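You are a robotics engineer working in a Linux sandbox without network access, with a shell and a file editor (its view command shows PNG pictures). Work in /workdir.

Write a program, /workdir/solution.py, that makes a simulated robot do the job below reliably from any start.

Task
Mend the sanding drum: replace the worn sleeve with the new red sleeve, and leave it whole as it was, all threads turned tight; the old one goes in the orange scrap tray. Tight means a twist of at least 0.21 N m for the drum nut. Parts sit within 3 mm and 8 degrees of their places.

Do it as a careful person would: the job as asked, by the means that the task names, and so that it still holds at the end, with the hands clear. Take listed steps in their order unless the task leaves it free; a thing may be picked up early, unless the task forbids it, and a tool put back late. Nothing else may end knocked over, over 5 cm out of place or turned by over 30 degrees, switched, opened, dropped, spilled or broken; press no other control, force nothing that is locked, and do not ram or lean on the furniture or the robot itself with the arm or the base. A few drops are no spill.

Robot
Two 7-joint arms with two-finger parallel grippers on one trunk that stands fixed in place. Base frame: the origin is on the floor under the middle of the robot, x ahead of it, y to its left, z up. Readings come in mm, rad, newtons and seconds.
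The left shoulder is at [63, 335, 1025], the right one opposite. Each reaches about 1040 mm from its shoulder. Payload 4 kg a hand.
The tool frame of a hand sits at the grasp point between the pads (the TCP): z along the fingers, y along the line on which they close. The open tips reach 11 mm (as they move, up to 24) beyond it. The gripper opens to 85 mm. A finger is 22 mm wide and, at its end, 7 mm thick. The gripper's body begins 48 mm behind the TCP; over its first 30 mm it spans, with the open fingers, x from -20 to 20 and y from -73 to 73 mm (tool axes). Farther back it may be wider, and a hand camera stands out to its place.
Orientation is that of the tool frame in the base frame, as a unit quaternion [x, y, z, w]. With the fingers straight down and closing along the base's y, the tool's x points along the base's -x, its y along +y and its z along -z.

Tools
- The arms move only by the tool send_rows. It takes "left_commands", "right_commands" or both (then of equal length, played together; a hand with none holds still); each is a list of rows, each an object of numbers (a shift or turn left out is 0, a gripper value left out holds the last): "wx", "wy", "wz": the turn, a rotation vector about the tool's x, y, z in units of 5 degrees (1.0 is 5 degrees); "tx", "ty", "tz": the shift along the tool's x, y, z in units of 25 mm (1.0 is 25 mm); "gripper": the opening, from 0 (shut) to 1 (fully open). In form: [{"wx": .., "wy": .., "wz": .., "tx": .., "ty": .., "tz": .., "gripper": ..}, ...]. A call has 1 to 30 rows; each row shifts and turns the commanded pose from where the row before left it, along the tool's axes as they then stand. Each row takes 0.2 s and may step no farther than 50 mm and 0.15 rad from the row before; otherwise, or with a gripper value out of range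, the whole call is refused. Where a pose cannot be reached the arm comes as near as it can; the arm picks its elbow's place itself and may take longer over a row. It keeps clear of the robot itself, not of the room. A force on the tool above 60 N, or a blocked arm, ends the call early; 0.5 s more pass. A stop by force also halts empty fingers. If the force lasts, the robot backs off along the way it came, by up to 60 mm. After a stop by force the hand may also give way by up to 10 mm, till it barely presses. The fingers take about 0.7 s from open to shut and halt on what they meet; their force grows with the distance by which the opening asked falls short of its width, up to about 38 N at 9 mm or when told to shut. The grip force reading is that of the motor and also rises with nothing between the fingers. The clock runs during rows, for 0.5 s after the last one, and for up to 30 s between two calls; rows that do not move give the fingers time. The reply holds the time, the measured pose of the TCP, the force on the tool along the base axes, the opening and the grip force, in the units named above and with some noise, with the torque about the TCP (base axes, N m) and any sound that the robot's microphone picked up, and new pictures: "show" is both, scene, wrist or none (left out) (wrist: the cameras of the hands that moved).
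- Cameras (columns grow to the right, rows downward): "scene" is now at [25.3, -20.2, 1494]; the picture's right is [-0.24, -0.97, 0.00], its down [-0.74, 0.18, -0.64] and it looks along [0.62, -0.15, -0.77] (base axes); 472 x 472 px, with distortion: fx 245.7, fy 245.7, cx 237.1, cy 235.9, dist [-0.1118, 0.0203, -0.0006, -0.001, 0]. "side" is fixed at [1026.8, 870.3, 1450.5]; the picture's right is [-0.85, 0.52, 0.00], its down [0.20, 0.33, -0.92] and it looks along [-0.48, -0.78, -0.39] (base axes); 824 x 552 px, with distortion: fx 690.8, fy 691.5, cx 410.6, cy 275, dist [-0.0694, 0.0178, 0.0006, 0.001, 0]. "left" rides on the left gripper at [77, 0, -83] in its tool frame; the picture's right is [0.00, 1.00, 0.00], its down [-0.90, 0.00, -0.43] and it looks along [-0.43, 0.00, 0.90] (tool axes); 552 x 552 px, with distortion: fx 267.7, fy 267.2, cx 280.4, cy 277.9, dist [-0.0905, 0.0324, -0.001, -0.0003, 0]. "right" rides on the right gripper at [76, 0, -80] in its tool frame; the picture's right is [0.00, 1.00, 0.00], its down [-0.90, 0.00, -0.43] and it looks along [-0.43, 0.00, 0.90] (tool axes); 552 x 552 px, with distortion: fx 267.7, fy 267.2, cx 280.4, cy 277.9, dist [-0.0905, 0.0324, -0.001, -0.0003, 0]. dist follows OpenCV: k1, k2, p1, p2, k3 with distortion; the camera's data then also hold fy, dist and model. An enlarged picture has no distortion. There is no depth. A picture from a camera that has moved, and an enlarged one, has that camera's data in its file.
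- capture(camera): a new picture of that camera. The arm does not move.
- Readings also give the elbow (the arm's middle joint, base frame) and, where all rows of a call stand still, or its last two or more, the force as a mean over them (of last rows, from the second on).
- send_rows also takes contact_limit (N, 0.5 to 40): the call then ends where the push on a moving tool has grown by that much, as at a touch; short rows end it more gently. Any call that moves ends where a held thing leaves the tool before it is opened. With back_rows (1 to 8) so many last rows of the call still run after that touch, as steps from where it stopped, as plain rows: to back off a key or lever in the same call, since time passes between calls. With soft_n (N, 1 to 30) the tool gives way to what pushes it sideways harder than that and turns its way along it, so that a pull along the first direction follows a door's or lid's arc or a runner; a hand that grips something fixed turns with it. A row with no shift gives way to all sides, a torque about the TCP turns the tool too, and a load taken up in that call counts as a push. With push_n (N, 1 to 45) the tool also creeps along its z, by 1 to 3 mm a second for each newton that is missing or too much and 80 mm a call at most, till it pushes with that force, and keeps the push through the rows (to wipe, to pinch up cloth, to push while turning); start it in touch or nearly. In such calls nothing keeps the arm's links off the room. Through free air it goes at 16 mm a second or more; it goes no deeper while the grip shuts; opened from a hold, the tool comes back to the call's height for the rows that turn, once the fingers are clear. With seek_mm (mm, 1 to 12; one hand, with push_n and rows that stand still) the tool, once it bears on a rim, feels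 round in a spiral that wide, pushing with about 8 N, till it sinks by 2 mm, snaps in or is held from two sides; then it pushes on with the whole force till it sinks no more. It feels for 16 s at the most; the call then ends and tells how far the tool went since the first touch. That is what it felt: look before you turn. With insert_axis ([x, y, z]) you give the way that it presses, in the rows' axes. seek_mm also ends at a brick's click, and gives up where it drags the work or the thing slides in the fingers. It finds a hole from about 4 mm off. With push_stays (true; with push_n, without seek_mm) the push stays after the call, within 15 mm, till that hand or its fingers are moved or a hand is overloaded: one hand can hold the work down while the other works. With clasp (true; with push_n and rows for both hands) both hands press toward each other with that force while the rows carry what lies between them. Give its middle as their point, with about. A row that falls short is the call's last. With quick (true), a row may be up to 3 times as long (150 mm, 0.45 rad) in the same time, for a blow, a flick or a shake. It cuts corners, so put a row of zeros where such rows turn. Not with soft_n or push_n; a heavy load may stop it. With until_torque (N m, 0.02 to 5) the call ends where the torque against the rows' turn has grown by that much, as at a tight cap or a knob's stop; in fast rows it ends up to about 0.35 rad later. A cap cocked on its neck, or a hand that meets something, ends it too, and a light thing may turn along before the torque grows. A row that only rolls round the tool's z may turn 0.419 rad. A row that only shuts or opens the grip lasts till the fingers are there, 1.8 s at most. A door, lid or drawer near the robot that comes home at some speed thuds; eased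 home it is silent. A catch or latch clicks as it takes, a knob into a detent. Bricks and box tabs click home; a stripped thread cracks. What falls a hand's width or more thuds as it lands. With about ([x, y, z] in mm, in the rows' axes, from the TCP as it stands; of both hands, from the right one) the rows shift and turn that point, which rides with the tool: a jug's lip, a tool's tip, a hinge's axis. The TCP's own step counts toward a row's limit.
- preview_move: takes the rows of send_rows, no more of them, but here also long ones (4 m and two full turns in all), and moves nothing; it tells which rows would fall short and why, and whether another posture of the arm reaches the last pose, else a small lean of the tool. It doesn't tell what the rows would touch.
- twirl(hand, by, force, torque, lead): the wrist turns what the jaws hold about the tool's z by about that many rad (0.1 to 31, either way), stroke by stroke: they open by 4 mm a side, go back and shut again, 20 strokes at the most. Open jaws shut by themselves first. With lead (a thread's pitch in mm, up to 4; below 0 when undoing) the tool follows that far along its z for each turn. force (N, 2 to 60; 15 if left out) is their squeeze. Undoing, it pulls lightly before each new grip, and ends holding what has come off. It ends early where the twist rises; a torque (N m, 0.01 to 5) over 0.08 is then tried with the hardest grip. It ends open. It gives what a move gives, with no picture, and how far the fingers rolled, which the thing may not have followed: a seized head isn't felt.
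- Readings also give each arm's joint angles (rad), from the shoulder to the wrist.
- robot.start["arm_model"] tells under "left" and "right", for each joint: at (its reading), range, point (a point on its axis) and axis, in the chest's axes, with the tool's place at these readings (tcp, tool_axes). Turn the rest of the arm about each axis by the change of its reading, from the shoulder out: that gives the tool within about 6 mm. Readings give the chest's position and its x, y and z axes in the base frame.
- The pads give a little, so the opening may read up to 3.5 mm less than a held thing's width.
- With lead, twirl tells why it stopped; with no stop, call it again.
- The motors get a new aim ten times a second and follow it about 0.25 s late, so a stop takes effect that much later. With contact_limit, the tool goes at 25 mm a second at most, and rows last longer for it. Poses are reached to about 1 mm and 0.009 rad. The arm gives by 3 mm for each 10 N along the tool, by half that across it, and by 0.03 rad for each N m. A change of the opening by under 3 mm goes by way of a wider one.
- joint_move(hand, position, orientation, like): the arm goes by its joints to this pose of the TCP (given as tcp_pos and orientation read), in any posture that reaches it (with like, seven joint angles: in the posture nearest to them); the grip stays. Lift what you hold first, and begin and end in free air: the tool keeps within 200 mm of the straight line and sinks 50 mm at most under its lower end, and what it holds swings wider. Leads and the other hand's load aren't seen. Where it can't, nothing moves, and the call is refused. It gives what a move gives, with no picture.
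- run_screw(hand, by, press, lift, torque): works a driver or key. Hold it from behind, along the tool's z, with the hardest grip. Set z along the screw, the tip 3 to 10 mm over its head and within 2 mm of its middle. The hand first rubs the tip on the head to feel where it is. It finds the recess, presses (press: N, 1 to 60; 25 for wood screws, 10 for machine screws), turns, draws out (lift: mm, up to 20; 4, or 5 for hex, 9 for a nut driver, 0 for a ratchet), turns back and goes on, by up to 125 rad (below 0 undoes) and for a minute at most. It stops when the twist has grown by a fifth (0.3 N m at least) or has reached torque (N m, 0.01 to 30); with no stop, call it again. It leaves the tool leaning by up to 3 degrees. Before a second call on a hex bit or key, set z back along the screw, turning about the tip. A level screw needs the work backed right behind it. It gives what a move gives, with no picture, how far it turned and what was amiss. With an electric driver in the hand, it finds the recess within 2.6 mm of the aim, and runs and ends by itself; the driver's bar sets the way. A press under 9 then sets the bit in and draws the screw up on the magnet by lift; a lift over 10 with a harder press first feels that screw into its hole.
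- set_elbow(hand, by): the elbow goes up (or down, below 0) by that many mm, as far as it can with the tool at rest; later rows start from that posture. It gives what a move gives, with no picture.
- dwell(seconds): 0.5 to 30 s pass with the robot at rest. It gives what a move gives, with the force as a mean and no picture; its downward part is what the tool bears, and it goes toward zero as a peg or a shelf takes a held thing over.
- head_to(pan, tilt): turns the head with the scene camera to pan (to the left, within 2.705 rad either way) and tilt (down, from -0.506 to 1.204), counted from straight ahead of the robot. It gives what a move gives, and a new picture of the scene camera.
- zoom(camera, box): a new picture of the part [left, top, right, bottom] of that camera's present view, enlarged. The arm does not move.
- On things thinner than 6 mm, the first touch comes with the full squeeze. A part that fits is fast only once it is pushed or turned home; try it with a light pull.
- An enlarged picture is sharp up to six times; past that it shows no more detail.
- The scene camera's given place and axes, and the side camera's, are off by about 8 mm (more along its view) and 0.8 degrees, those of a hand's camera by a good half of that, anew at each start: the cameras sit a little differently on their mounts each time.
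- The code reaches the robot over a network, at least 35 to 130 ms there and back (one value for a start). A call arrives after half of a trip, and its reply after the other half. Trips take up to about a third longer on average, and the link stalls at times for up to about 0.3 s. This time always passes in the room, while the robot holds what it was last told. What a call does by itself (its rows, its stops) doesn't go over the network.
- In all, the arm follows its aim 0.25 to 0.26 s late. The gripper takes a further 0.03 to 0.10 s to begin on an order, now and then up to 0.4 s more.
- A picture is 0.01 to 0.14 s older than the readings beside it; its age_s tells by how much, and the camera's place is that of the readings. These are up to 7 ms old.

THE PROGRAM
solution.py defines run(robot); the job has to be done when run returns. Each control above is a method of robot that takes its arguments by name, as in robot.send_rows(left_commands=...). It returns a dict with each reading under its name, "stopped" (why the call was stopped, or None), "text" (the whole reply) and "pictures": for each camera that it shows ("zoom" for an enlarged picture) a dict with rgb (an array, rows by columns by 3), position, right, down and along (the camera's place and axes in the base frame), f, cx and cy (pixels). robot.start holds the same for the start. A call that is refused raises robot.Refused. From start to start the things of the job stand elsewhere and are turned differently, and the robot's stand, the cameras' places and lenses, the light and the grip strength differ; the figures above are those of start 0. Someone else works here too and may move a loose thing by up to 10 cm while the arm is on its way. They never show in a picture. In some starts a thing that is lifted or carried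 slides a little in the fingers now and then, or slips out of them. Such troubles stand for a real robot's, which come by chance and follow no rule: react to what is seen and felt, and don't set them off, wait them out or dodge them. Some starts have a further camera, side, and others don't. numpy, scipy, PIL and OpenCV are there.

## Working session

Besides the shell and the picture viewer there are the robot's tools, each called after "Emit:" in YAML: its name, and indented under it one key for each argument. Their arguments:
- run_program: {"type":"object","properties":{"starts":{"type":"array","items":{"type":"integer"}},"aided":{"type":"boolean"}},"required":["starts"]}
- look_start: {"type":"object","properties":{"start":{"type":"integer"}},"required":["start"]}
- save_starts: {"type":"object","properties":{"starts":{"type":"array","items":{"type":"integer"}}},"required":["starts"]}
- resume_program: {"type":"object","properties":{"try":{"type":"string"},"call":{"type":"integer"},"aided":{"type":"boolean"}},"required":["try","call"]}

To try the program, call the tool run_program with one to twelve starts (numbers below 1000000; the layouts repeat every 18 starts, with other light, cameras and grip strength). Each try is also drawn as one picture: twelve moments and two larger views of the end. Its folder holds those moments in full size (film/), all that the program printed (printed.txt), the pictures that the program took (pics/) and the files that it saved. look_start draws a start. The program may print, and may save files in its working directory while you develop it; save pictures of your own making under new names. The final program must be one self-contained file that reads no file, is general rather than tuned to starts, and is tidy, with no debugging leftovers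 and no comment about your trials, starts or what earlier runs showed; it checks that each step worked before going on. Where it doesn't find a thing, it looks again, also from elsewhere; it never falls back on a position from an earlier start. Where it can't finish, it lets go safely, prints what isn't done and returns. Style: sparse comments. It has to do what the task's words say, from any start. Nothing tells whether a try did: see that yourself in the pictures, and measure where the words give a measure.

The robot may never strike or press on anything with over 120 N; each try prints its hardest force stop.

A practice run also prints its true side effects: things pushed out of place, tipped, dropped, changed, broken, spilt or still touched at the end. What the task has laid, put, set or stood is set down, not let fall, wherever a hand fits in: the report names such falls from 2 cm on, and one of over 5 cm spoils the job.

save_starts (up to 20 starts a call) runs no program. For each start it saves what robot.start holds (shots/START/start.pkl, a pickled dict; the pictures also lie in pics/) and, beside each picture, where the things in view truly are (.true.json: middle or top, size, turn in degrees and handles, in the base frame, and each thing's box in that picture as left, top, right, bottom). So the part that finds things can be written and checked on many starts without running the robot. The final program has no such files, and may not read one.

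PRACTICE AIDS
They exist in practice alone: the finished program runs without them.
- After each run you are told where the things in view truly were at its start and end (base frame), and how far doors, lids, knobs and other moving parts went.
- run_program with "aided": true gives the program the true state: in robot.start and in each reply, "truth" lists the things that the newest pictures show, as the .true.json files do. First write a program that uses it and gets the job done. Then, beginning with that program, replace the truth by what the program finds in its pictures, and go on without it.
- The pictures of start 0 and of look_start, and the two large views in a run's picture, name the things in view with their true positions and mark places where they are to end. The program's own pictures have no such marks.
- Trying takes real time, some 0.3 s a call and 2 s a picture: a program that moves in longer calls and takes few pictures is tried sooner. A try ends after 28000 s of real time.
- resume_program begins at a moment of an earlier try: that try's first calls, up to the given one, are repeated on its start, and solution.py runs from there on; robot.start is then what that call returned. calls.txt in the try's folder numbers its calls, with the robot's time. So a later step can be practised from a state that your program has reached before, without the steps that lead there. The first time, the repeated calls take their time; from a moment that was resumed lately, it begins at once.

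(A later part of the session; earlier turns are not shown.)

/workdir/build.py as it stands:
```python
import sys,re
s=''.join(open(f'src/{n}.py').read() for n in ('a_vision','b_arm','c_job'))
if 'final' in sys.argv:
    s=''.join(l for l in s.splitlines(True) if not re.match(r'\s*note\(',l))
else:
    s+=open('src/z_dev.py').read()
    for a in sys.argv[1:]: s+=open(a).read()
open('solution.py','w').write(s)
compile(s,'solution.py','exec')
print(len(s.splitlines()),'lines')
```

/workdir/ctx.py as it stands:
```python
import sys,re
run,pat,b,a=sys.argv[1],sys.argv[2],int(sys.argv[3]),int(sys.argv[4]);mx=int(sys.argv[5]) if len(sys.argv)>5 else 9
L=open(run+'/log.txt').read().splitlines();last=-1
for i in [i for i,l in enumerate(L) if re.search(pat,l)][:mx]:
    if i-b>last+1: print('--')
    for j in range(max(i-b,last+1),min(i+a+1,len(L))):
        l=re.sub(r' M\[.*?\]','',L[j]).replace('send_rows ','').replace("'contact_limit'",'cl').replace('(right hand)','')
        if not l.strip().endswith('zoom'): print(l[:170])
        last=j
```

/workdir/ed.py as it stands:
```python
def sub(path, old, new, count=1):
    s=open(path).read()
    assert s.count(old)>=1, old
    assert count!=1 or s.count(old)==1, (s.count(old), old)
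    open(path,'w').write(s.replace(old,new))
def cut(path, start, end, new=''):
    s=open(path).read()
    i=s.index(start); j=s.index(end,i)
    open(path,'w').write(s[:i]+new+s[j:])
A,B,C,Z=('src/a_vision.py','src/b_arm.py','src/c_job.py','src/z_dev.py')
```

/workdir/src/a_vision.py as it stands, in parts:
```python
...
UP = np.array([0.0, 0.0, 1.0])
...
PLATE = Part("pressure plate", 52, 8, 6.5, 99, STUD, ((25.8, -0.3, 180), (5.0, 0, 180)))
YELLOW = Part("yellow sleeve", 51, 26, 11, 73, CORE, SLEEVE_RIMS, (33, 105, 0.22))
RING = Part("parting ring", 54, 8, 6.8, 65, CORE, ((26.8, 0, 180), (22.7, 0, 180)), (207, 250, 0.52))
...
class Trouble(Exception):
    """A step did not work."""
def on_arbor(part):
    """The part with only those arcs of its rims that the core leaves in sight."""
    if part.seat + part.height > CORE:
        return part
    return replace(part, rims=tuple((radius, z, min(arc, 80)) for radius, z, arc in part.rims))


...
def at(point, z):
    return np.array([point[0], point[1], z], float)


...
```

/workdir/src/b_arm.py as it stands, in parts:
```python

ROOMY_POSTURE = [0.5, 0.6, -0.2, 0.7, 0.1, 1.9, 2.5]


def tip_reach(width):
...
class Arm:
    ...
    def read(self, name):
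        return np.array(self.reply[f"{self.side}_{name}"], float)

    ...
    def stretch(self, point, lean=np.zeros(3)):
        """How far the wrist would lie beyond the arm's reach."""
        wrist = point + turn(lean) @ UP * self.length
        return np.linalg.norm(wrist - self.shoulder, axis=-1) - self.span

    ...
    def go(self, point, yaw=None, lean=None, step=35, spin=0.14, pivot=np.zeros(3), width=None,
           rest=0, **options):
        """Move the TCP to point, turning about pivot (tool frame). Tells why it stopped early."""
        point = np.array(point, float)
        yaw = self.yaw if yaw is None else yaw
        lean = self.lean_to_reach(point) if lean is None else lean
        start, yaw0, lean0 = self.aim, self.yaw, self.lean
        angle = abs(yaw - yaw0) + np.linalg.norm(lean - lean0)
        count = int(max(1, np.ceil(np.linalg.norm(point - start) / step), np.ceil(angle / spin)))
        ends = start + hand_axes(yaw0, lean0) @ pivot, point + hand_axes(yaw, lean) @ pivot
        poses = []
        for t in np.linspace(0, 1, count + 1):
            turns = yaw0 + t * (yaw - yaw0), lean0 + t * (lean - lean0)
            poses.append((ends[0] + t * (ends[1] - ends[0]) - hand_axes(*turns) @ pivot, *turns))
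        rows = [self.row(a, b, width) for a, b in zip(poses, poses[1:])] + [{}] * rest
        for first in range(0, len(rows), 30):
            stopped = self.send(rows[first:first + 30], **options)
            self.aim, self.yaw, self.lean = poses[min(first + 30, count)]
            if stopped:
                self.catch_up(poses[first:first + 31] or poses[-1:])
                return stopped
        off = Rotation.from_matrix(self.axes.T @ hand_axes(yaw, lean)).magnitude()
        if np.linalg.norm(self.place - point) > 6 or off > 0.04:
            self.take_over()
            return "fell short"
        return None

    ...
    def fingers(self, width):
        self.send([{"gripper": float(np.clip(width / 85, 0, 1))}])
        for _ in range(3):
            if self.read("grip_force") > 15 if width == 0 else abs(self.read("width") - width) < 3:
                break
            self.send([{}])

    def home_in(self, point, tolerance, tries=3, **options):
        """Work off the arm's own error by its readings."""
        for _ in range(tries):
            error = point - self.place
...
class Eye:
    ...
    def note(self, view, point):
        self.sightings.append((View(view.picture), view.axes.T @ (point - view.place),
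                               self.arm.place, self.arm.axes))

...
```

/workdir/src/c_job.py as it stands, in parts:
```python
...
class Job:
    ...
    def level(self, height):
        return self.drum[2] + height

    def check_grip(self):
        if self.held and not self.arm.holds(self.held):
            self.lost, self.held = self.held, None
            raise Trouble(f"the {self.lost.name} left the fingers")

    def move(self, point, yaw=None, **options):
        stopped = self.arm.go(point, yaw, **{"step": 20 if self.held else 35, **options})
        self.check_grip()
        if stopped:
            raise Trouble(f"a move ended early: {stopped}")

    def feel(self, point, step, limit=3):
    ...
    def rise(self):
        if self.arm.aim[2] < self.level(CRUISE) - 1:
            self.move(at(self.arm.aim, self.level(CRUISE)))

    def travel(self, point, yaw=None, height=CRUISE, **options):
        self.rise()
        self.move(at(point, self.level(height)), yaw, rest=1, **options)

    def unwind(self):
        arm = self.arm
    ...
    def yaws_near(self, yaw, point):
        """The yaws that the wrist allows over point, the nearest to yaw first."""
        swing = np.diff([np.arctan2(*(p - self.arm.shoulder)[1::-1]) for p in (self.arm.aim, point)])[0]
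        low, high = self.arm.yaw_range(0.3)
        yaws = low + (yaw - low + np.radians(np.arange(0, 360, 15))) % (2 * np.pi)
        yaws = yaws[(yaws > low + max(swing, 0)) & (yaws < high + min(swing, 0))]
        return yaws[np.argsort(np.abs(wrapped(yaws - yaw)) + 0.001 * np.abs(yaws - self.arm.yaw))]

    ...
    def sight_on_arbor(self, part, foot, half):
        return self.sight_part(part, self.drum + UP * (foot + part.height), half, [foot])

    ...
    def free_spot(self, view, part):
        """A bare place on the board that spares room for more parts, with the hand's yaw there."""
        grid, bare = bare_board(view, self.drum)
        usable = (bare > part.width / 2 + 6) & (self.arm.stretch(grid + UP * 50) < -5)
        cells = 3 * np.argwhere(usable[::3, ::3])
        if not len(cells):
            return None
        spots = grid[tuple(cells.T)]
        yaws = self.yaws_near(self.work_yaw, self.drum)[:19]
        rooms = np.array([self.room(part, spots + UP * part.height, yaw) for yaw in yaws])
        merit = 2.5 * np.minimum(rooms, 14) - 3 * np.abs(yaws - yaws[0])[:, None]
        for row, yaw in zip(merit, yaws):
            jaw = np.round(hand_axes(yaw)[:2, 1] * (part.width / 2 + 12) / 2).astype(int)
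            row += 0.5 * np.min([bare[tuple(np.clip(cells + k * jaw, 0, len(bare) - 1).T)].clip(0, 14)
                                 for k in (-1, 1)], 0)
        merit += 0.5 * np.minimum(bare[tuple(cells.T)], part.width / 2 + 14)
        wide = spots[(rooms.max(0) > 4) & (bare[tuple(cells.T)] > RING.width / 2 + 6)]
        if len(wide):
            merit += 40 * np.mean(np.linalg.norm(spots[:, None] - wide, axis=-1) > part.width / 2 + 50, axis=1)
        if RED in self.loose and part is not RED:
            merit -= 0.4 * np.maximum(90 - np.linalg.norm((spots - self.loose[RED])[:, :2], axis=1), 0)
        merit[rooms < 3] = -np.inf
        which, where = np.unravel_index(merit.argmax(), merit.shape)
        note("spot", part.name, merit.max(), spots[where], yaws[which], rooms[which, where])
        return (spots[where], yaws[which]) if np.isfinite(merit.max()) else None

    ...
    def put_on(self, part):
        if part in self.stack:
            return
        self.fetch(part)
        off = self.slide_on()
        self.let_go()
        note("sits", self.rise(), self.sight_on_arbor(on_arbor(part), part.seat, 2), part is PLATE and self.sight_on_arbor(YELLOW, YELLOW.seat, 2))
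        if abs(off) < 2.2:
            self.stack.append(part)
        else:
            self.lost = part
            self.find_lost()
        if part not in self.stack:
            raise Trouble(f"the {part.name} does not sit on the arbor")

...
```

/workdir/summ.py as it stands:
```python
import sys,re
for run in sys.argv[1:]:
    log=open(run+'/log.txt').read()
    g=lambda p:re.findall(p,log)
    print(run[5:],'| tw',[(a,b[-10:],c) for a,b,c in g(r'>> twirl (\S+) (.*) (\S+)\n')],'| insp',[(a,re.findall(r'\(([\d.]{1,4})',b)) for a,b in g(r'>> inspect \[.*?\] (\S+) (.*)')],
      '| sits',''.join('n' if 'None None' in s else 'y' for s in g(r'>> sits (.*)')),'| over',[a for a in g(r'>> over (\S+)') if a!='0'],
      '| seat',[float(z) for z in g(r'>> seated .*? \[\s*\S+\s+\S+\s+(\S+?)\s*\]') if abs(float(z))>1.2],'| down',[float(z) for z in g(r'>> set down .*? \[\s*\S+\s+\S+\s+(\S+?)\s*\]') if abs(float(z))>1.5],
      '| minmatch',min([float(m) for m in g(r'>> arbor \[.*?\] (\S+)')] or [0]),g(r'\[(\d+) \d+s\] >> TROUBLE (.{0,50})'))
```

View /workdir/t.png

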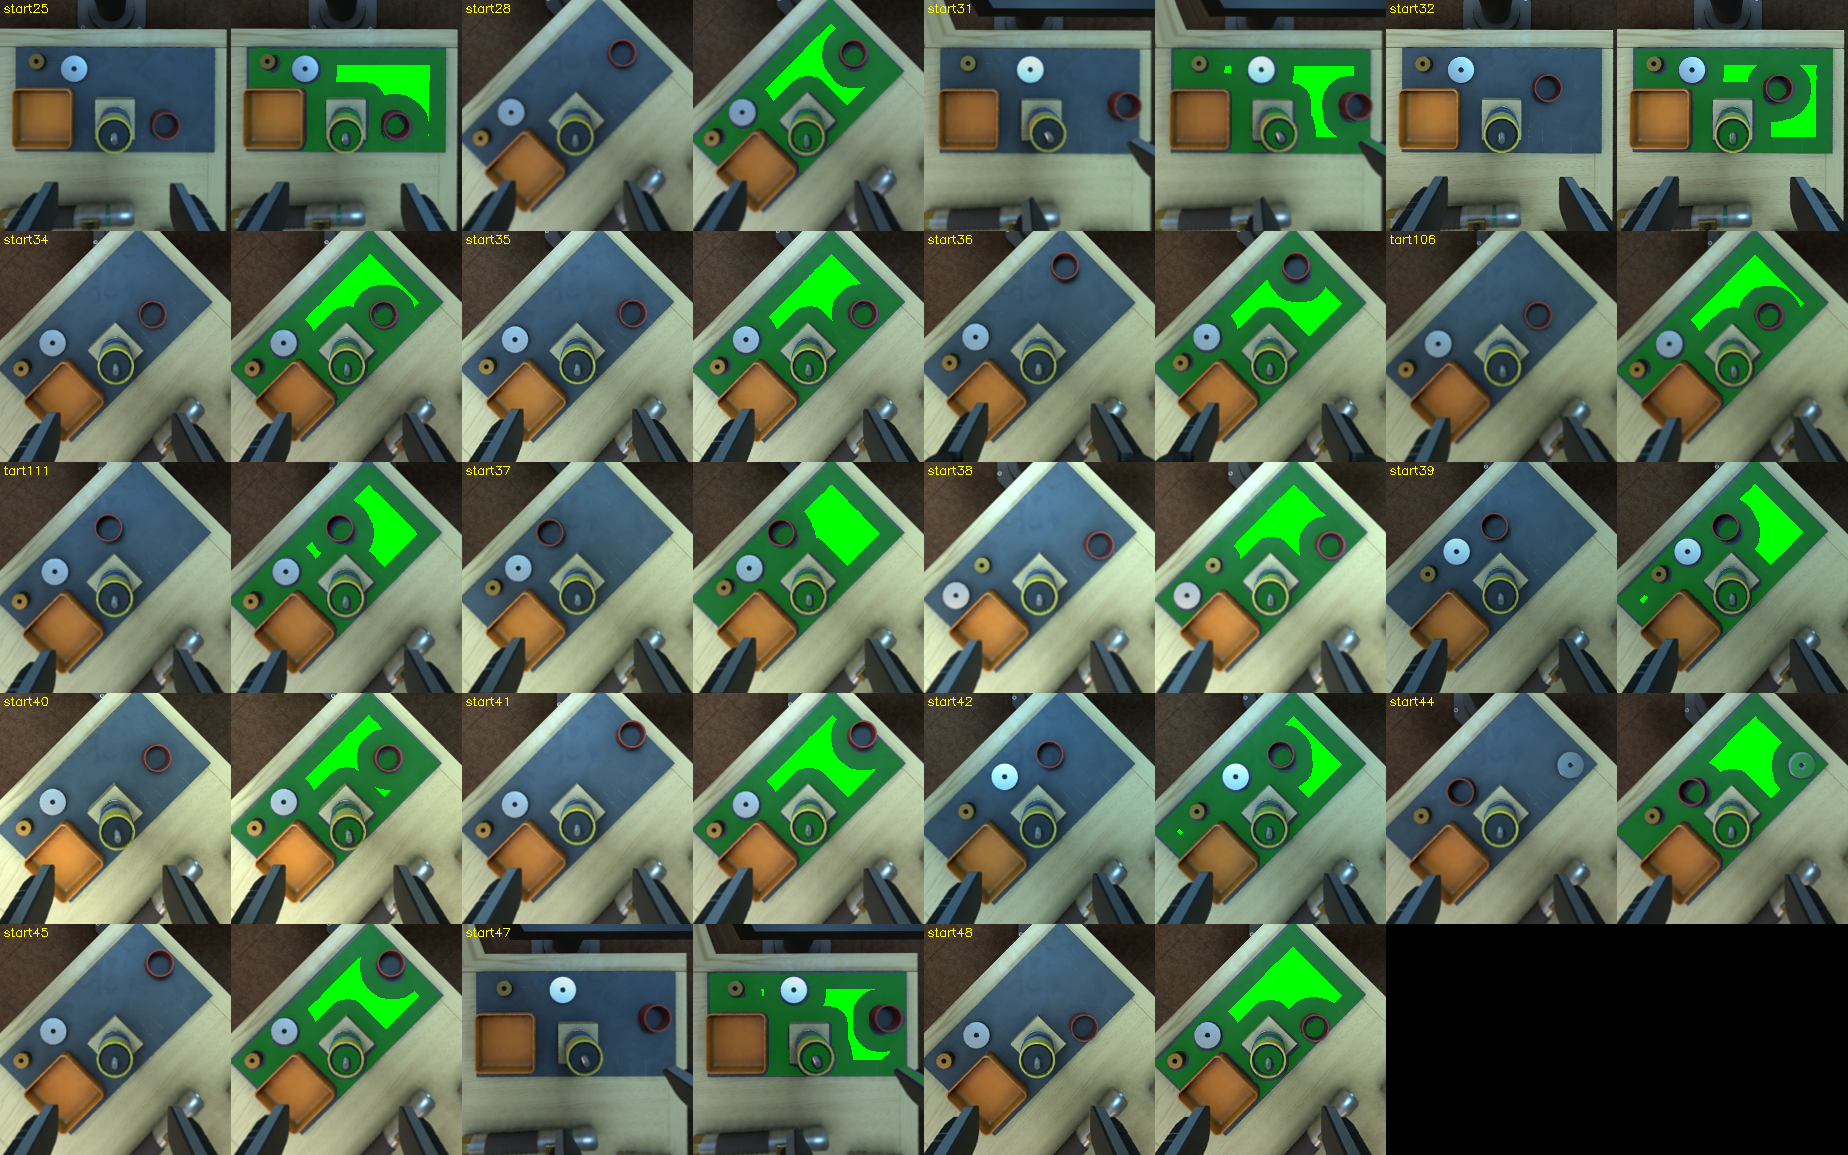

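```bash
cd /workdir && python - <<'E'
from ed import *
sub(C,'''        stopped = self.arm.go(point, yaw, **{"step": 20 if self.held else 35, **options})
        self.check_grip()
        if stopped:
            raise Trouble(f"a move ended early: {stopped}")
''','''        for _ in range(3):
            stopped = self.arm.go(point, yaw, **{"step": 20 if self.held else 35, **options})
            self.check_grip()
            if stopped != SHORT:
                break
        if stopped:
            raise Trouble(f"a move ended early: {stopped}")
''')
sub(C,'''        self.rise()
        self.move(at(point, self.level(height)), yaw, rest=1, **options)
''','''        self.rise()
        yaw = self.yaws_near(self.arm.yaw, point)[0] if yaw is None else yaw
        self.move(at(point, self.level(height)), yaw, rest=1, **options)
''')
sub(B,'''            return "fell short"''','''            return SHORT''')
sub(B,'''ROOMY_POSTURE = [0.5, 0.6, -0.2, 0.7, 0.1, 1.9, 2.5]
''','''ROOMY_POSTURE = [0.5, 0.6, -0.2, 0.7, 0.1, 1.9, 2.5]
SHORT = "the arm fell short"
''')
sub(C,'''        usable = (bare > part.width / 2 + 6) & (self.arm.stretch(grid + UP * 50) < -5)
''','''        for other, top in self.loose.items():
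            if other is not part:
                bare = np.minimum(bare, np.linalg.norm((grid - top)[..., :2], axis=-1) - other.width / 2)
        usable = (bare > part.width / 2 + 4) & (self.arm.stretch(grid + UP * 50) < -5)
''')
sub(C,'''(bare[tuple(cells.T)] > RING.width / 2 + 6)]''','''(bare[tuple(cells.T)] > RING.width / 2 + 4)]''')
sub(C,'''        note("sits", self.rise(), self.sight_on_arbor(on_arbor(part), part.seat, 2), part is PLATE and self.sight_on_arbor(YELLOW, YELLOW.seat, 2))
''','')
E
python build.py; grep -n "stopped in row" runs/021_start45/calls.txt | head -3; grep -m2 "commanded pose" -r runs/021_start45/*.txt | cut -c1-400
```

```text
1310 lines
runs/021_start45/log.txt:[257 430s] send_rows 7r  [566.5, -203.4, 968.4] F[0.8, 0.0, 0.3] M[0.0, 0.03, 0.0] w0.0 g27.2 q7 2.443 stopped in row 7 (right hand): the held thing left the tool; the commanded pose is now the ['heard: thud']
runs/021_start45/log.txt:[433 706s] send_rows 14r {'until_torque': 0.14} [582.5, -80.4, 942.3] F[0.1, -0.9, 0.0] M[0.01, 0.01, 0.01] w29.9 g44.0 q7 -1.059 stopped in row 10 (right hand): the torque grew by the amount asked; the commanded pose is 
```

```bash
cd /workdir && python - <<'E'
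from ed import *
sub(C,'''            if stopped != SHORT:
''','''            if stopped != SHORT or np.linalg.norm(self.arm.read("ft_force")) > 5:
''')
E
python build.py
```

```text
1310 lines
```

Emit:
run_program:
  starts: [199,200,201,202,203,204,205,206,207,208,209,210]

```text
start 199: the program ran to its end; ended at 723 s after 398 calls; force stops 0; side effects: none; picture: runs/022_start199/film.png
truly, at the start (base frame, mm): new red sleeve middle [530.0, -97.0, 823.0], turned 168.0 degrees; blue parting ring middle [619.0, -46.0, 879.0], turned 135.0 degrees; yellow sleeve middle [619.0, -46.0, 896.0], turned 135.0 degrees; pressure plate middle [619.0, -46.0, 913.0], turned 135.0 degrees; drum nut middle [619.0, -46.0, 924.0], turned 135.0 degrees; worn sleeve middle [619.0, -46.0, 862.0], turned 135.0 degrees; scrap top [714.0, -141.0, 814.0], turned 135.0 degrees; drum arbor middle [619.0, -46.0, 870.0], turned 135.0 degrees; drum repair board middle [598.0, -67.0, 819.0], turned 135.0 degrees; wooden mallet middle [799.0, 318.0, 829.0], turned -139.0 degrees; orange scrap tray middle [714.0, -141.0, 824.0], turned 135.0 degrees
truly, at the end (base frame, mm): new red sleeve middle [619.0, -47.0, 862.0], turned -174.0 degrees; blue parting ring middle [619.0, -46.0, 879.0], turned 127.0 degrees; yellow sleeve middle [619.0, -47.0, 896.0], turned 140.0 degrees; pressure plate middle [619.0, -47.0, 912.0], turned 139.0 degrees; drum nut middle [619.0, -47.0, 923.0], turned 13.0 degrees; worn sleeve middle [710.0, -149.0, 827.0], turned 122.0 degrees; scrap top [710.0, -147.0, 814.0], turned 132.0 degrees; drum arbor middle [619.0, -47.0, 870.0], turned 128.0 degrees; drum repair board middle [596.0, -67.0, 819.0], turned 132.0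 degrees; orange scrap tray middle [710.0, -147.0, 824.0], turned 132.0 degrees; hilt button middle [789.0, 60.0, 839.0], slid to -0.0 (shut 0.0, open 2.0); prop hilt middle [827.0, 26.0, 818.0], turned 138.0 degrees; paste wax tin lid middle [884.0, 120.0, 830.0], turned 135.0 degrees; paste wax tin middle [884.0, 120.0, 816.0], turned 135.0 degrees; wooden mallet middle [799.0, 318.0, 829.0], turned -139.0 degrees
truly, parts that move: hilt button slides from 0 (shut) to 2 (open) mm: -0 at the start, -0 to -0 on the way, -0 at the end
Trying again: the pressure plate left the fingers.
Trying again: the drum nut does not go onto the arbor as it is held.
The drum is mended.
calls 398 time 722.7

start 200: the program ran to its end; ended at 587 s after 316 calls; force stops 0; side effects: none; picture: runs/022_start200/film.png
truly, at the start (base frame, mm): new red sleeve middle [448.0, 172.0, 823.0], turned 109.0 degrees; blue parting ring middle [513.0, 60.0, 879.0], turned 135.0 degrees; yellow sleeve middle [513.0, 60.0, 896.0], turned 135.0 degrees; pressure plate middle [513.0, 60.0, 913.0], turned 135.0 degrees; drum nut middle [513.0, 60.0, 924.0], turned 135.0 degrees; worn sleeve middle [513.0, 60.0, 862.0], turned 135.0 degrees; scrap top [608.0, -35.0, 814.0], turned 135.0 degrees; drum arbor middle [513.0, 60.0, 870.0], turned 135.0 degrees; orange scrap tray middle [608.0, -35.0, 824.0], turned 135.0 degrees; drum repair board middle [491.0, 39.0, 819.0], turned 135.0 degrees
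truly, at the end (base frame, mm): new red sleeve middle [511.0, 60.0, 862.0], turned 102.0 degrees; blue parting ring middle [511.0, 61.0, 879.0], turned 132.0 degrees; yellow sleeve middle [512.0, 60.0, 896.0], turned 130.0 degrees; pressure plate middle [512.0, 60.0, 912.0], turned -66.0 degrees; drum nut middle [511.0, 60.0, 923.0], turned 159.0 degrees; worn sleeve middle [606.0, -40.0, 827.0], turned 152.0 degrees; scrap top [604.0, -39.0, 814.0], turned 133.0 degrees; drum arbor middle [511.0, 60.0, 870.0], turned 130.0 degrees; drum repair board middle [489.0, 40.0, 819.0], turned 133.0 degrees; orange scrap tray middle [604.0, -39.0, 824.0], turned 133.0 degrees; hilt button middle [683.0, 167.0, 839.0], slid to -0.0 (shut 0.0, open 2.0); prop hilt middle [721.0, 132.0, 818.0], turned 138.0 degrees; paste wax tin lid middle [778.0, 226.0, 830.0], turned 135.0 degrees; wooden mallet middle [693.0, 424.0, 829.0], turned -139.0 degrees; paste wax tin middle [778.0, 226.0, 816.0], turned 135.0 degrees
truly, parts that move: hilt button slides from 0 (shut) to 2 (open) mm: -0 at the start, -0 to -0 on the way, -0 at the end
The drum is mended.
calls 316 time 586.9

start 201: the program ran to its end; ended at 617 s after 333 calls; force stops 0; side effects: none; picture: runs/022_start201/film.png
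truly, at the start (base frame, mm): new red sleeve middle [449.0, -128.0, 823.0], turned 159.0 degrees; blue parting ring middle [548.0, -117.0, 879.0], turned 135.0 degrees; yellow sleeve middle [548.0, -117.0, 896.0], turned 135.0 degrees; pressure plate middle [548.0, -117.0, 913.0], turned 135.0 degrees; drum nut middle [548.0, -117.0, 924.0], turned 135.0 degrees; worn sleeve middle [548.0, -117.0, 862.0], turned 135.0 degrees; scrap top [643.0, -212.0, 814.0], turned 135.0 degrees; drum arbor middle [548.0, -117.0, 870.0], turned 135.0 degrees; drum repair board middle [527.0, -138.0, 819.0], turned 135.0 degrees; orange scrap tray middle [643.0, -212.0, 824.0], turned 135.0 degrees
truly, at the end (base frame, mm): new red sleeve middle [546.0, -118.0, 862.0], turned 148.0 degrees; blue parting ring middle [547.0, -118.0, 879.0], turned 124.0 degrees; yellow sleeve middle [547.0, -118.0, 896.0], turned 122.0 degrees; pressure plate middle [546.0, -117.0, 912.0], turned -75.0 degrees; drum nut middle [547.0, -117.0, 923.0], turned 1.0 degrees; worn sleeve middle [637.0, -216.0, 827.0], turned 122.0 degrees; scrap top [640.0, -215.0, 814.0], turned 134.0 degrees; drum arbor middle [547.0, -117.0, 870.0], turned 128.0 degrees; drum repair board middle [525.0, -138.0, 819.0], turned 133.0 degrees; orange scrap tray middle [640.0, -215.0, 824.0], turned 134.0 degrees; hilt button middle [718.0, -10.0, 839.0], slid to -0.0 (shut 0.0, open 2.0); prop hilt middle [756.0, -44.0, 818.0], turned 138.0 degrees; paste wax tin lid middle [813.0, 49.0, 830.0], turned 135.0 degrees; wooden mallet middle [728.0, 247.0, 829.0], turned -139.0 degrees; paste wax tin middle [813.0, 49.0, 816.0], turned 135.0 degrees
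truly, parts that move: hilt button slides from 0 (shut) to 2 (open) mm: -0 at the start, -0 to -0 on the way, -0 at the end
Trying again: the pressure plate left the fingers.
The drum is mended.
calls 333 time 616.6

start 202: the program ran to its end; ended at 596 s after 315 calls; force stops 0; side effects: none; picture: runs/022_start202/film.png
truly, at the start (base frame, mm): new red sleeve middle [554.0, 69.0, 823.0], turned 164.0 degrees; blue parting ring middle [654.0, -11.0, 879.0], turned 135.0 degrees; yellow sleeve middle [654.0, -11.0, 896.0], turned 135.0 degrees; pressure plate middle [654.0, -11.0, 913.0], turned 135.0 degrees; drum nut middle [654.0, -11.0, 924.0], turned 135.0 degrees; worn sleeve middle [654.0, -11.0, 862.0], turned 135.0 degrees; scrap top [750.0, -106.0, 814.0], turned 135.0 degrees; drum arbor middle [654.0, -11.0, 870.0], turned 135.0 degrees
truly, at the end (base frame, mm): new red sleeve middle [654.0, -10.0, 862.0], turned 149.0 degrees; blue parting ring middle [655.0, -10.0, 879.0], turned 124.0 degrees; yellow sleeve middle [654.0, -10.0, 896.0], turned 122.0 degrees; pressure plate middle [654.0, -10.0, 912.0], turned 115.0 degrees; drum nut middle [654.0, -10.0, 923.0], turned 158.0 degrees; worn sleeve middle [747.0, -113.0, 827.0], turned 153.0 degrees; scrap top [745.0, -110.0, 814.0], turned 132.0 degrees; drum arbor middle [654.0, -10.0, 870.0], turned 127.0 degrees; drum repair board middle [632.0, -30.0, 819.0], turned 132.0 degrees; orange scrap tray middle [745.0, -110.0, 824.0], turned 132.0 degrees; hilt button middle [824.0, 96.0, 839.0], slid to -0.0 (shut 0.0, open 2.0); prop hilt middle [862.0, 62.0, 818.0], turned 138.0 degrees; paste wax tin lid middle [919.0, 156.0, 830.0], turned 135.0 degrees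; wooden mallet middle [834.0, 354.0, 829.0], turned -139.0 degrees; paste wax tin middle [919.0, 156.0, 816.0], turned 135.0 degrees
truly, parts that move: hilt button slides from 0 (shut) to 2 (open) mm: -0 at the start, -0 to -0 on the way, -0 at the end
The drum is mended.
calls 315 time 595.8

start 203: the program ran to its end; ended at 583 s after 304 calls; force stops 0; side effects: none; picture: runs/022_start203/film.png
truly, at the start (base frame, mm): new red sleeve middle [370.0, 19.0, 823.0], turned -119.0 degrees; blue parting ring middle [513.0, -81.0, 879.0], turned 135.0 degrees; yellow sleeve middle [513.0, -81.0, 896.0], turned 135.0 degrees; pressure plate middle [513.0, -81.0, 913.0], turned 135.0 degrees; drum nut middle [513.0, -81.0, 924.0], turned 135.0 degrees; worn sleeve middle [513.0, -81.0, 862.0], turned 135.0 degrees; scrap top [608.0, -177.0, 814.0], turned 135.0 degrees; drum arbor middle [513.0, -81.0, 870.0], turned 135.0 degrees; drum repair board middle [491.0, -103.0, 819.0], turned 135.0 degrees; hilt button middle [683.0, 25.0, 839.0], slid to -0.0 (shut 0.0, open 2.0); wooden mallet middle [693.0, 283.0, 829.0], turned -139.0 degrees
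truly, at the end (base frame, mm): new red sleeve middle [510.0, -80.0, 862.0], turned -134.0 degrees; blue parting ring middle [510.0, -80.0, 879.0], turned 124.0 degrees; yellow sleeve middle [510.0, -81.0, 896.0], turned 107.0 degrees; pressure plate middle [511.0, -80.0, 912.0], turned 120.0 degrees; drum nut middle [511.0, -81.0, 923.0], turned 15.0 degrees; worn sleeve middle [605.0, -177.0, 827.0], turned 124.0 degrees; scrap top [604.0, -179.0, 814.0], turned 133.0 degrees; drum arbor middle [511.0, -81.0, 870.0], turned 127.0 degrees; drum repair board middle [489.0, -101.0, 819.0], turned 133.0 degrees; orange scrap tray middle [604.0, -179.0, 824.0], turned 133.0 degrees; hilt button middle [683.0, 25.0, 839.0], slid to -0.0 (shut 0.0, open 2.0); prop hilt middle [721.0, -9.0, 818.0], turned 138.0 degrees; paste wax tin lid middle [778.0, 85.0, 830.0], turned 135.0 degrees; wooden mallet middle [693.0, 283.0, 829.0], turned -139.0 degrees; paste wax tin middle [778.0, 85.0, 816.0], turned 135.0 degrees
truly, parts that move: hilt button slides from 0 (shut) to 2 (open) mm: -0 at the start, -0 to -0 on the way, -0 at the end
The drum is mended.
calls 304 time 583.4

start 204: the program ran to its end; ended at 566 s after 311 calls; force stops 0; side effects: none; picture: runs/022_start204/film.png
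truly, at the start (base frame, mm): new red sleeve middle [441.0, -25.0, 823.0], turned -13.0 degrees; blue parting ring middle [548.0, -46.0, 879.0], turned 135.0 degrees; yellow sleeve middle [548.0, -46.0, 896.0], turned 135.0 degrees; pressure plate middle [548.0, -46.0, 913.0], turned 135.0 degrees; drum nut middle [548.0, -46.0, 924.0], turned 135.0 degrees; worn sleeve middle [548.0, -46.0, 862.0], turned 135.0 degrees; scrap top [643.0, -141.0, 814.0], turned 135.0 degrees; drum arbor middle [548.0, -46.0, 870.0], turned 135.0 degrees; drum repair board middle [527.0, -67.0, 819.0], turned 135.0 degrees; orange scrap tray middle [643.0, -141.0, 824.0], turned 135.0 degrees
truly, at the end (base frame, mm): new red sleeve middle [548.0, -45.0, 862.0], turned -12.0 degrees; blue parting ring middle [548.0, -45.0, 879.0], turned 124.0 degrees; yellow sleeve middle [548.0, -45.0, 896.0], turned 122.0 degrees; pressure plate middle [548.0, -45.0, 912.0], turned 121.0 degrees; drum nut middle [548.0, -45.0, 923.0], turned -137.0 degrees; worn sleeve middle [640.0, -146.0, 827.0], turned 108.0 degrees; scrap top [641.0, -144.0, 814.0], turned 133.0 degrees; drum arbor middle [548.0, -45.0, 870.0], turned 127.0 degrees; drum repair board middle [526.0, -66.0, 819.0], turned 133.0 degrees; orange scrap tray middle [641.0, -144.0, 824.0], turned 133.0 degrees; hilt button middle [718.0, 60.0, 839.0], slid to -0.0 (shut 0.0, open 2.0); prop hilt middle [756.0, 26.0, 818.0], turned 138.0 degrees; paste wax tin lid middle [813.0, 120.0, 830.0], turned 135.0 degrees; wooden mallet middle [728.0, 318.0, 829.0], turned -139.0 degrees; paste wax tin middle [813.0, 120.0, 816.0], turned 135.0 degrees
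truly, parts that move: hilt button slides from 0 (shut) to 2 (open) mm: -0 at the start, -0 to -0 on the way, -0 at the end
The drum is mended.
calls 311 time 566.2

start 205: the program ran to its end; ended at 603 s after 321 calls; force stops 0; side effects: none; picture: runs/022_start205/film.png
truly, at the start (base frame, mm): new red sleeve middle [468.0, 125.0, 823.0], turned -15.0 degrees; blue parting ring middle [455.0, 30.0, 879.0], turned 90.0 degrees; yellow sleeve middle [455.0, 30.0, 896.0], turned 90.0 degrees; pressure plate middle [455.0, 30.0, 913.0], turned 90.0 degrees; drum nut middle [455.0, 30.0, 924.0], turned 90.0 degrees; worn sleeve middle [455.0, 30.0, 862.0], turned 90.0 degrees; scrap top [455.0, -105.0, 814.0], turned 90.0 degrees; orange scrap tray middle [455.0, -105.0, 824.0], turned 90.0 degrees; drum arbor middle [455.0, 30.0, 870.0], turned 90.0 degrees; drum repair board middle [425.0, 30.0, 819.0], turned 90.0 degrees; prop hilt middle [653.0, -66.0, 818.0], turned 93.0 degrees; hilt button middle [651.0, -15.0, 839.0], slid to -0.0 (shut 0.0, open 2.0)
truly, at the end (base frame, mm): new red sleeve middle [454.0, 30.0, 862.0], turned -26.0 degrees; blue parting ring middle [455.0, 30.0, 879.0], turned 79.0 degrees; yellow sleeve middle [454.0, 29.0, 896.0], turned 77.0 degrees; pressure plate middle [455.0, 30.0, 912.0], turned 75.0 degrees; drum nut middle [454.0, 30.0, 923.0], turned 136.0 degrees; worn sleeve middle [452.0, -107.0, 827.0], turned 108.0 degrees; scrap top [452.0, -105.0, 814.0], turned 89.0 degrees; drum arbor middle [454.0, 30.0, 870.0], turned 83.0 degrees; drum repair board middle [424.0, 30.0, 819.0], turned 89.0 degrees; orange scrap tray middle [452.0, -105.0, 824.0], turned 89.0 degrees;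 hilt button middle [651.0, -15.0, 839.0], slid to -0.0 (shut 0.0, open 2.0); prop hilt middle [653.0, -66.0, 818.0], turned 93.0 degrees; paste wax tin lid middle [760.0, -40.0, 830.0], turned 90.0 degrees; paste wax tin middle [760.0, -40.0, 816.0], turned 90.0 degrees; wooden mallet middle [840.0, 160.0, 829.0], turned 176.0 degrees
truly, parts that move: hilt button slides from 0 (shut) to 2 (open) mm: -0 at the start, -0 to -0 on the way, -0 at the end
Trying again: the red sleeve is not where it was.
The drum is mended.
calls 321 time 602.8

start 206: the program ran to its end; ended at 603 s after 309 calls; force stops 0; side effects: none; picture: runs/022_start206/film.png
truly, at the start (base frame, mm): new red sleeve middle [439.0, 21.0, 823.0], turned -18.0 degrees; blue parting ring middle [477.0, 95.0, 879.0], turned 135.0 degrees; yellow sleeve middle [477.0, 95.0, 896.0], turned 135.0 degrees; pressure plate middle [477.0, 95.0, 913.0], turned 135.0 degrees; drum nut middle [477.0, 95.0, 924.0], turned 135.0 degrees; worn sleeve middle [477.0, 95.0, 862.0], turned 135.0 degrees; scrap top [573.0, 0.0, 814.0], turned 135.0 degrees; drum arbor middle [477.0, 95.0, 870.0], turned 135.0 degrees; drum repair board middle [456.0, 74.0, 819.0], turned 135.0 degrees; orange scrap tray middle [573.0, 0.0, 824.0], turned 135.0 degrees; hilt button middle [648.0, 202.0, 839.0], slid to -0.0 (shut 0.0, open 2.0); wooden mallet middle [658.0, 460.0, 829.0], turned -139.0 degrees
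truly, at the end (base frame, mm): new red sleeve middle [475.0, 96.0, 862.0], turned -76.0 degrees; blue parting ring middle [475.0, 95.0, 879.0], turned 126.0 degrees; yellow sleeve middle [476.0, 95.0, 896.0], turned 124.0 degrees; pressure plate middle [475.0, 96.0, 912.0], turned 123.0 degrees; drum nut middle [476.0, 95.0, 923.0], turned 145.0 degrees; worn sleeve middle [570.0, -3.0, 827.0], turned 154.0 degrees; scrap top [571.0, -1.0, 814.0], turned 134.0 degrees; drum arbor middle [476.0, 95.0, 870.0], turned 128.0 degrees; drum repair board middle [454.0, 74.0, 819.0], turned 134.0 degrees; orange scrap tray middle [571.0, -1.0, 824.0], turned 134.0 degrees; hilt button middle [648.0, 202.0, 839.0], slid to -0.0 (shut 0.0, open 2.0); prop hilt middle [686.0, 168.0, 818.0], turned 138.0 degrees; paste wax tin lid middle [742.0, 262.0, 830.0], turned 135.0 degrees; wooden mallet middle [658.0, 460.0, 829.0], turned -139.0 degrees; paste wax tin middle [742.0, 262.0, 816.0], turned 135.0 degrees
truly, parts that move: hilt button slides from 0 (shut) to 2 (open) mm: -0 at the start, -0 to -0 on the way, -0 at the end
The drum is mended.
calls 309 time 602.9

start 207: the program ran to its end; ended at 577 s after 307 calls; force stops 0; side effects: none; picture: runs/022_start207/film.png
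truly, at the start (base frame, mm): new red sleeve middle [435.0, 1.0, 823.0], turned -4.0 degrees; blue parting ring middle [583.0, -81.0, 879.0], turned 135.0 degrees; yellow sleeve middle [583.0, -81.0, 896.0], turned 135.0 degrees; pressure plate middle [583.0, -81.0, 913.0], turned 135.0 degrees; drum nut middle [583.0, -81.0, 924.0], turned 135.0 degrees; worn sleeve middle [583.0, -81.0, 862.0], turned 135.0 degrees; scrap top [679.0, -177.0, 814.0], turned 135.0 degrees; drum arbor middle [583.0, -81.0, 870.0], turned 135.0 degrees; drum repair board middle [562.0, -103.0, 819.0], turned 135.0 degrees
truly, at the end (base frame, mm): new red sleeve middle [583.0, -81.0, 862.0], turned -1.0 degrees; blue parting ring middle [583.0, -81.0, 879.0], turned 139.0 degrees; yellow sleeve middle [583.0, -81.0, 896.0], turned 137.0 degrees; pressure plate middle [583.0, -81.0, 912.0], turned 135.0 degrees; drum nut middle [583.0, -81.0, 923.0], turned -11.0 degrees; worn sleeve middle [679.0, -179.0, 827.0], turned 108.0 degrees; scrap top [677.0, -178.0, 814.0], turned 134.0 degrees; drum arbor middle [583.0, -81.0, 870.0], turned 128.0 degrees; drum repair board middle [561.0, -102.0, 819.0], turned 134.0 degrees; orange scrap tray middle [677.0, -178.0, 824.0], turned 134.0 degrees; hilt button middle [754.0, 25.0, 839.0], slid to -0.0 (shut 0.0, open 2.0); prop hilt middle [792.0, -9.0, 818.0], turned 138.0 degrees; paste wax tin lid middle [849.0, 85.0, 830.0], turned 135.0 degrees; paste wax tin middle [849.0, 85.0, 816.0], turned 135.0 degrees; wooden mallet middle [764.0, 283.0, 829.0], turned -139.0 degrees
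truly, parts that move: hilt button slides from 0 (shut) to 2 (open) mm: -0 at the start, -0 to -0 on the way, -0 at the end
The drum is mended.
calls 307 time 576.6

start 208: the program ran to its end; ended at 592 s after 311 calls; force stops 0; side effects: none; picture: runs/022_start208/film.png
truly, at the start (base frame, mm): new red sleeve middle [460.0, 75.0, 823.0], turned 159.0 degrees; blue parting ring middle [583.0, -11.0, 879.0], turned 135.0 degrees; yellow sleeve middle [583.0, -11.0, 896.0], turned 135.0 degrees; pressure plate middle [583.0, -11.0, 913.0], turned 135.0 degrees; drum nut middle [583.0, -11.0, 924.0], turned 135.0 degrees; worn sleeve middle [583.0, -11.0, 862.0], turned 135.0 degrees; scrap top [679.0, -106.0, 814.0], turned 135.0 degrees; drum arbor middle [583.0, -11.0, 870.0], turned 135.0 degrees; drum repair board middle [562.0, -32.0, 819.0], turned 135.0 degrees
truly, at the end (base frame, mm): new red sleeve middle [583.0, -10.0, 862.0], turned 165.0 degrees; blue parting ring middle [583.0, -10.0, 879.0], turned 143.0 degrees; yellow sleeve middle [583.0, -10.0, 896.0], turned 141.0 degrees; pressure plate middle [583.0, -10.0, 912.0], turned 140.0 degrees; drum nut middle [583.0, -11.0, 923.0], turned -6.0 degrees; worn sleeve middle [678.0, -108.0, 827.0], turned 107.0 degrees; scrap top [676.0, -108.0, 814.0], turned 134.0 degrees; drum arbor middle [583.0, -11.0, 870.0], turned 130.0 degrees; drum repair board middle [561.0, -31.0, 819.0], turned 133.0 degrees; orange scrap tray middle [676.0, -108.0, 824.0], turned 134.0 degrees; hilt button middle [754.0, 96.0, 839.0], slid to -0.0 (shut 0.0, open 2.0); prop hilt middle [792.0, 62.0, 818.0], turned 138.0 degrees; paste wax tin lid middle [849.0, 156.0, 830.0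], turned 135.0 degrees; wooden mallet middle [764.0, 354.0, 829.0], turned -139.0 degrees; paste wax tin middle [849.0, 156.0, 816.0], turned 135.0 degrees
truly, parts that move: hilt button slides from 0 (shut) to 2 (open) mm: -0 at the start, -0 to -0 on the way, -0 at the end
The drum is mended.
calls 311 time 592.0

start 209: the program ran to its end; ended at 632 s after 339 calls; force stops 0; side effects: none; picture: runs/022_start209/film.png
truly, at the start (base frame, mm): new red sleeve middle [360.0, 128.0, 823.0], turned -23.0 degrees; blue parting ring middle [405.0, -20.0, 879.0], turned 90.0 degrees; yellow sleeve middle [405.0, -20.0, 896.0], turned 90.0 degrees; pressure plate middle [405.0, -20.0, 913.0], turned 90.0 degrees; drum nut middle [405.0, -20.0, 924.0], turned 90.0 degrees; worn sleeve middle [405.0, -20.0, 862.0], turned 90.0 degrees; scrap top [405.0, -155.0, 814.0], turned 90.0 degrees; drum arbor middle [405.0, -20.0, 870.0], turned 90.0 degrees; orange scrap tray middle [405.0, -155.0, 824.0], turned 90.0 degrees; drum repair board middle [375.0, -20.0, 819.0], turned 90.0 degrees; hilt button middle [601.0, -65.0, 839.0], slid to -0.0 (shut 0.0, open 2.0); prop hilt middle [603.0, -116.0, 818.0], turned 93.0 degrees; paste wax tin lid middle [710.0, -90.0, 830.0], turned 90.0 degrees; paste wax tin middle [710.0, -90.0, 816.0], turned 90.0 degrees; wooden mallet middle [790.0, 110.0, 829.0], turned 176.0 degrees; wood screw middle [761.0, -268.0, 805.0], turned -177.0 degrees
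truly, at the end (base frame, mm): new red sleeve middle [405.0, -20.0, 862.0], turned -8.0 degrees; blue parting ring middle [405.0, -20.0, 879.0], turned 64.0 degrees; yellow sleeve middle [405.0, -20.0, 896.0], turned 77.0 degrees; pressure plate middle [405.0, -20.0, 912.0], turned 60.0 degrees; drum nut middle [405.0, -20.0, 923.0], turned -180.0 degrees; worn sleeve middle [402.0, -154.0, 827.0], turned 48.0 degrees; scrap top [399.0, -155.0, 814.0], turned 88.0 degrees; drum arbor middle [405.0, -20.0, 870.0], turned 81.0 degrees; drum repair board middle [375.0, -18.0, 819.0], turned 87.0 degrees; orange scrap tray middle [399.0, -155.0, 824.0], turned 88.0 degrees; hilt button middle [601.0, -65.0, 839.0], slid to -0.0 (shut 0.0, open 2.0); prop hilt middle [603.0, -116.0, 818.0], turned 93.0 degrees; paste wax tin lid middle [710.0, -90.0, 830.0], turned 90.0 degrees; paste wax tin middle [710.0, -90.0, 816.0], turned 90.0 degrees; wooden mallet middle [790.0, 110.0, 829.0], turned 176.0 degrees
truly, parts that move: hilt button slides from 0 (shut) to 2 (open) mm: -0 at the start, -0 to -0 on the way, -0 at the end; screw case lid turns from 0 (shut) to 115 (open) degrees: -0 at the start, -0 to -0 on the way, -0 at the end
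Trying again: the pressure plate left the fingers.
The drum is mended.
calls 339 time 631.7

start 210: the program ran to its end; ended at 587 s after 314 calls; force stops 0; side effects: none; picture: runs/022_start210/film.png
truly, at the start (base frame, mm): new red sleeve middle [485.0, 4.0, 823.0], turned 57.0 degrees; blue parting ring middle [513.0, -81.0, 879.0], turned 135.0 degrees; yellow sleeve middle [513.0, -81.0, 896.0], turned 135.0 degrees; pressure plate middle [513.0, -81.0, 913.0], turned 135.0 degrees; drum nut middle [513.0, -81.0, 924.0], turned 135.0 degrees; worn sleeve middle [513.0, -81.0, 862.0], turned 135.0 degrees; scrap top [608.0, -177.0, 814.0], turned 135.0 degrees; drum arbor middle [513.0, -81.0, 870.0], turned 135.0 degrees; drum repair board middle [491.0, -103.0, 819.0], turned 135.0 degrees
truly, at the end (base frame, mm): new red sleeve middle [514.0, -81.0, 862.0], turned 102.0 degrees; blue parting ring middle [514.0, -82.0, 879.0], turned 121.0 degrees; yellow sleeve middle [514.0, -81.0, 896.0], turned 104.0 degrees; pressure plate middle [514.0, -82.0, 912.0], turned 117.0 degrees; drum nut middle [514.0, -82.0, 923.0], turned 7.0 degrees; worn sleeve middle [609.0, -180.0, 827.0], turned 122.0 degrees; scrap top [605.0, -180.0, 814.0], turned 133.0 degrees; drum arbor middle [513.0, -81.0, 870.0], turned 126.0 degrees; drum repair board middle [491.0, -101.0, 819.0], turned 133.0 degrees; orange scrap tray middle [605.0, -180.0, 824.0], turned 133.0 degrees; hilt button middle [683.0, 25.0, 839.0], slid to -0.0 (shut 0.0, open 2.0); prop hilt middle [721.0, -9.0, 818.0], turned 138.0 degrees; paste wax tin lid middle [778.0, 85.0, 830.0], turned 135.0 degrees; wooden mallet middle [693.0, 283.0, 829.0], turned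 -139.0 degrees; paste wax tin middle [778.0, 85.0, 816.0], turned 135.0 degrees
truly, parts that move: hilt button slides from 0 (shut) to 2 (open) mm: -0 at the start, -0 to -0 on the way, -0 at the end
The drum is mended.
calls 314 time 586.4
```

```bash
cd /workdir; cp solution.py keep_022.py; mkdir -p keep && cp -r src keep/src_022; python summ.py runs/022_* | cut -c1-330; for s in 199 201 209; do python ctx.py runs/022_start$s "left the fingers" 2 0; grep ">> found" runs/022_start$s/log.txt; done
```

```text
022_start199 | tw [('0.304', ' asked for', '2.967')] | insp [('0.864', ['1.0', '0.66', '1.0'])] | sits  | over ['1.500', '-1.500', '3', '-3'] | seat [-5.3, 2.71, 2.71, 2.71, 2.91, 2.71, 2.81, 2.81, 2.81, 2.81, 8.01, 8.01, 8.01, 8.01, 8.01, 7.81, 1.91] | down [3.51] | minmatch 0.886 [('241', 'the pressure plate left the fingers')
022_start200 | tw [('0.304', ' asked for', '2.845')] | insp [('0.941', ['1.0', '1.0', '1.0'])] | sits  | over [] | seat [54.0] | down [] | minmatch 0.898 []
022_start201 | tw [('0.304', ' asked for', '3.072')] | insp [('0.870', ['1.0', '0.74', '1.0'])] | sits  | over [] | seat [] | down [-6.2] | minmatch 0.887 [('236', 'the pressure plate left the fingers')]
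022_start202 | tw [('0.304', ' asked for', '2.740')] | insp [('0.881', ['1.0', '0.96', '1.0'])] | sits  | over [] | seat [] | down [] | minmatch 0.83 []
022_start203 | tw [('0.304', ' asked for', '3.613')] | insp [('0.918', ['1.0', '1.0', '1.0'])] | sits  | over [] | seat [] | down [] | minmatch 0.928 []
022_start204 | tw [('0.304', ' asked for', '3.089')] | insp [('0.928', ['1.0', '0.92', '1.0'])] | sits  | over [] | seat [] | down [] | minmatch 0.858 []
022_start205 | tw [('0.304', ' asked for', '3.526')] | insp [('0.931', ['1.0', '1.0', '1.0'])] | sits  | over [] | seat [45.3] | down [] | minmatch 0.922 [('163', 'the red sleeve is not where it was')]
022_start206 | tw [('0.304', ' asked for', '2.723')] | insp [('0.853', ['1.0', '0.74', '1.0'])] | sits  | over [] | seat [] | down [] | minmatch 0.839 []
022_start207 | tw [('0.304', ' asked for', '2.810')] | insp [('0.938', ['1.0', '1.0', '1.0'])] | sits  | over [] | seat [] | down [] | minmatch 0.947 []
022_start208 | tw [('0.304', ' asked for', '2.740')] | insp [('0.931', ['1.0', '1.0', '1.0'])] | sits  | over [] | seat [] | down [] | minmatch 0.927 []
022_start209 | tw [('0.304', ' asked for', '3.438')] | insp [('0.906', ['1.0', '1.0', '1.0'])] | sits  | over [] | seat [] | down [] | minmatch 0.927 [('242', 'the pressure plate left the fingers')]
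022_start210 | tw [('0.304', ' asked for', '3.438')] | insp [('0.938', ['1.0', '1.0', '1.0'])] | sits  | over [] | seat [6.89] | down [] | minmatch 0.933 []
--
[240 426s] 2r  [602.8, -168.0, 844.0] F[-0.1, -0.5, -0.4] w51.7 g37.3 q7 2.356  
[241 428s] 7r  [601.8, -168.4, 961.4] F[0.3, 0.9, 1.6] w0.2 g28.3 q7 2.436 stopped in row 7 : the held thing left the tool; the commanded pose is now the 
[241 428s] >> TROUBLE the pressure plate left the fingers
[231 416s] >> found yellow sleeve None
[251 441s] >> found pressure plate [ 604.32 -166.74  818.26]
--
[235 402s] 2r  [533.3, -232.9, 843.2] F[-0.6, 0.4, -0.8] w51.1 g37.8 q7 2.552  
[236 404s] 7r  [530.5, -233.2, 952.6] F[-0.5, 0.0, 3.0] w0.0 g30.3 q7 2.642 stopped in row 7 : the held thing left the tool; the commanded pose is now the 
[236 404s] >> TROUBLE the pressure plate left the fingers
[246 418s] >> found pressure plate [ 531.84 -230.96  818.06]
--
[241 431s] 2r  [314.4, -159.1, 844.4] F[0.1, 0.2, -1.4] w51.3 g32.0 q7 2.496  
[242 433s] 7r  [311.4, -159.4, 959.0] F[-0.9, 0.4, 0.7] w0.0 g25.3 q7 2.536 stopped in row 7 : the held thing left the tool; the commanded pose is now the 
[242 433s] >> TROUBLE the pressure plate left the fingers
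[252 447s] >> found pressure plate [ 312.7  -155.22  818.07]
```

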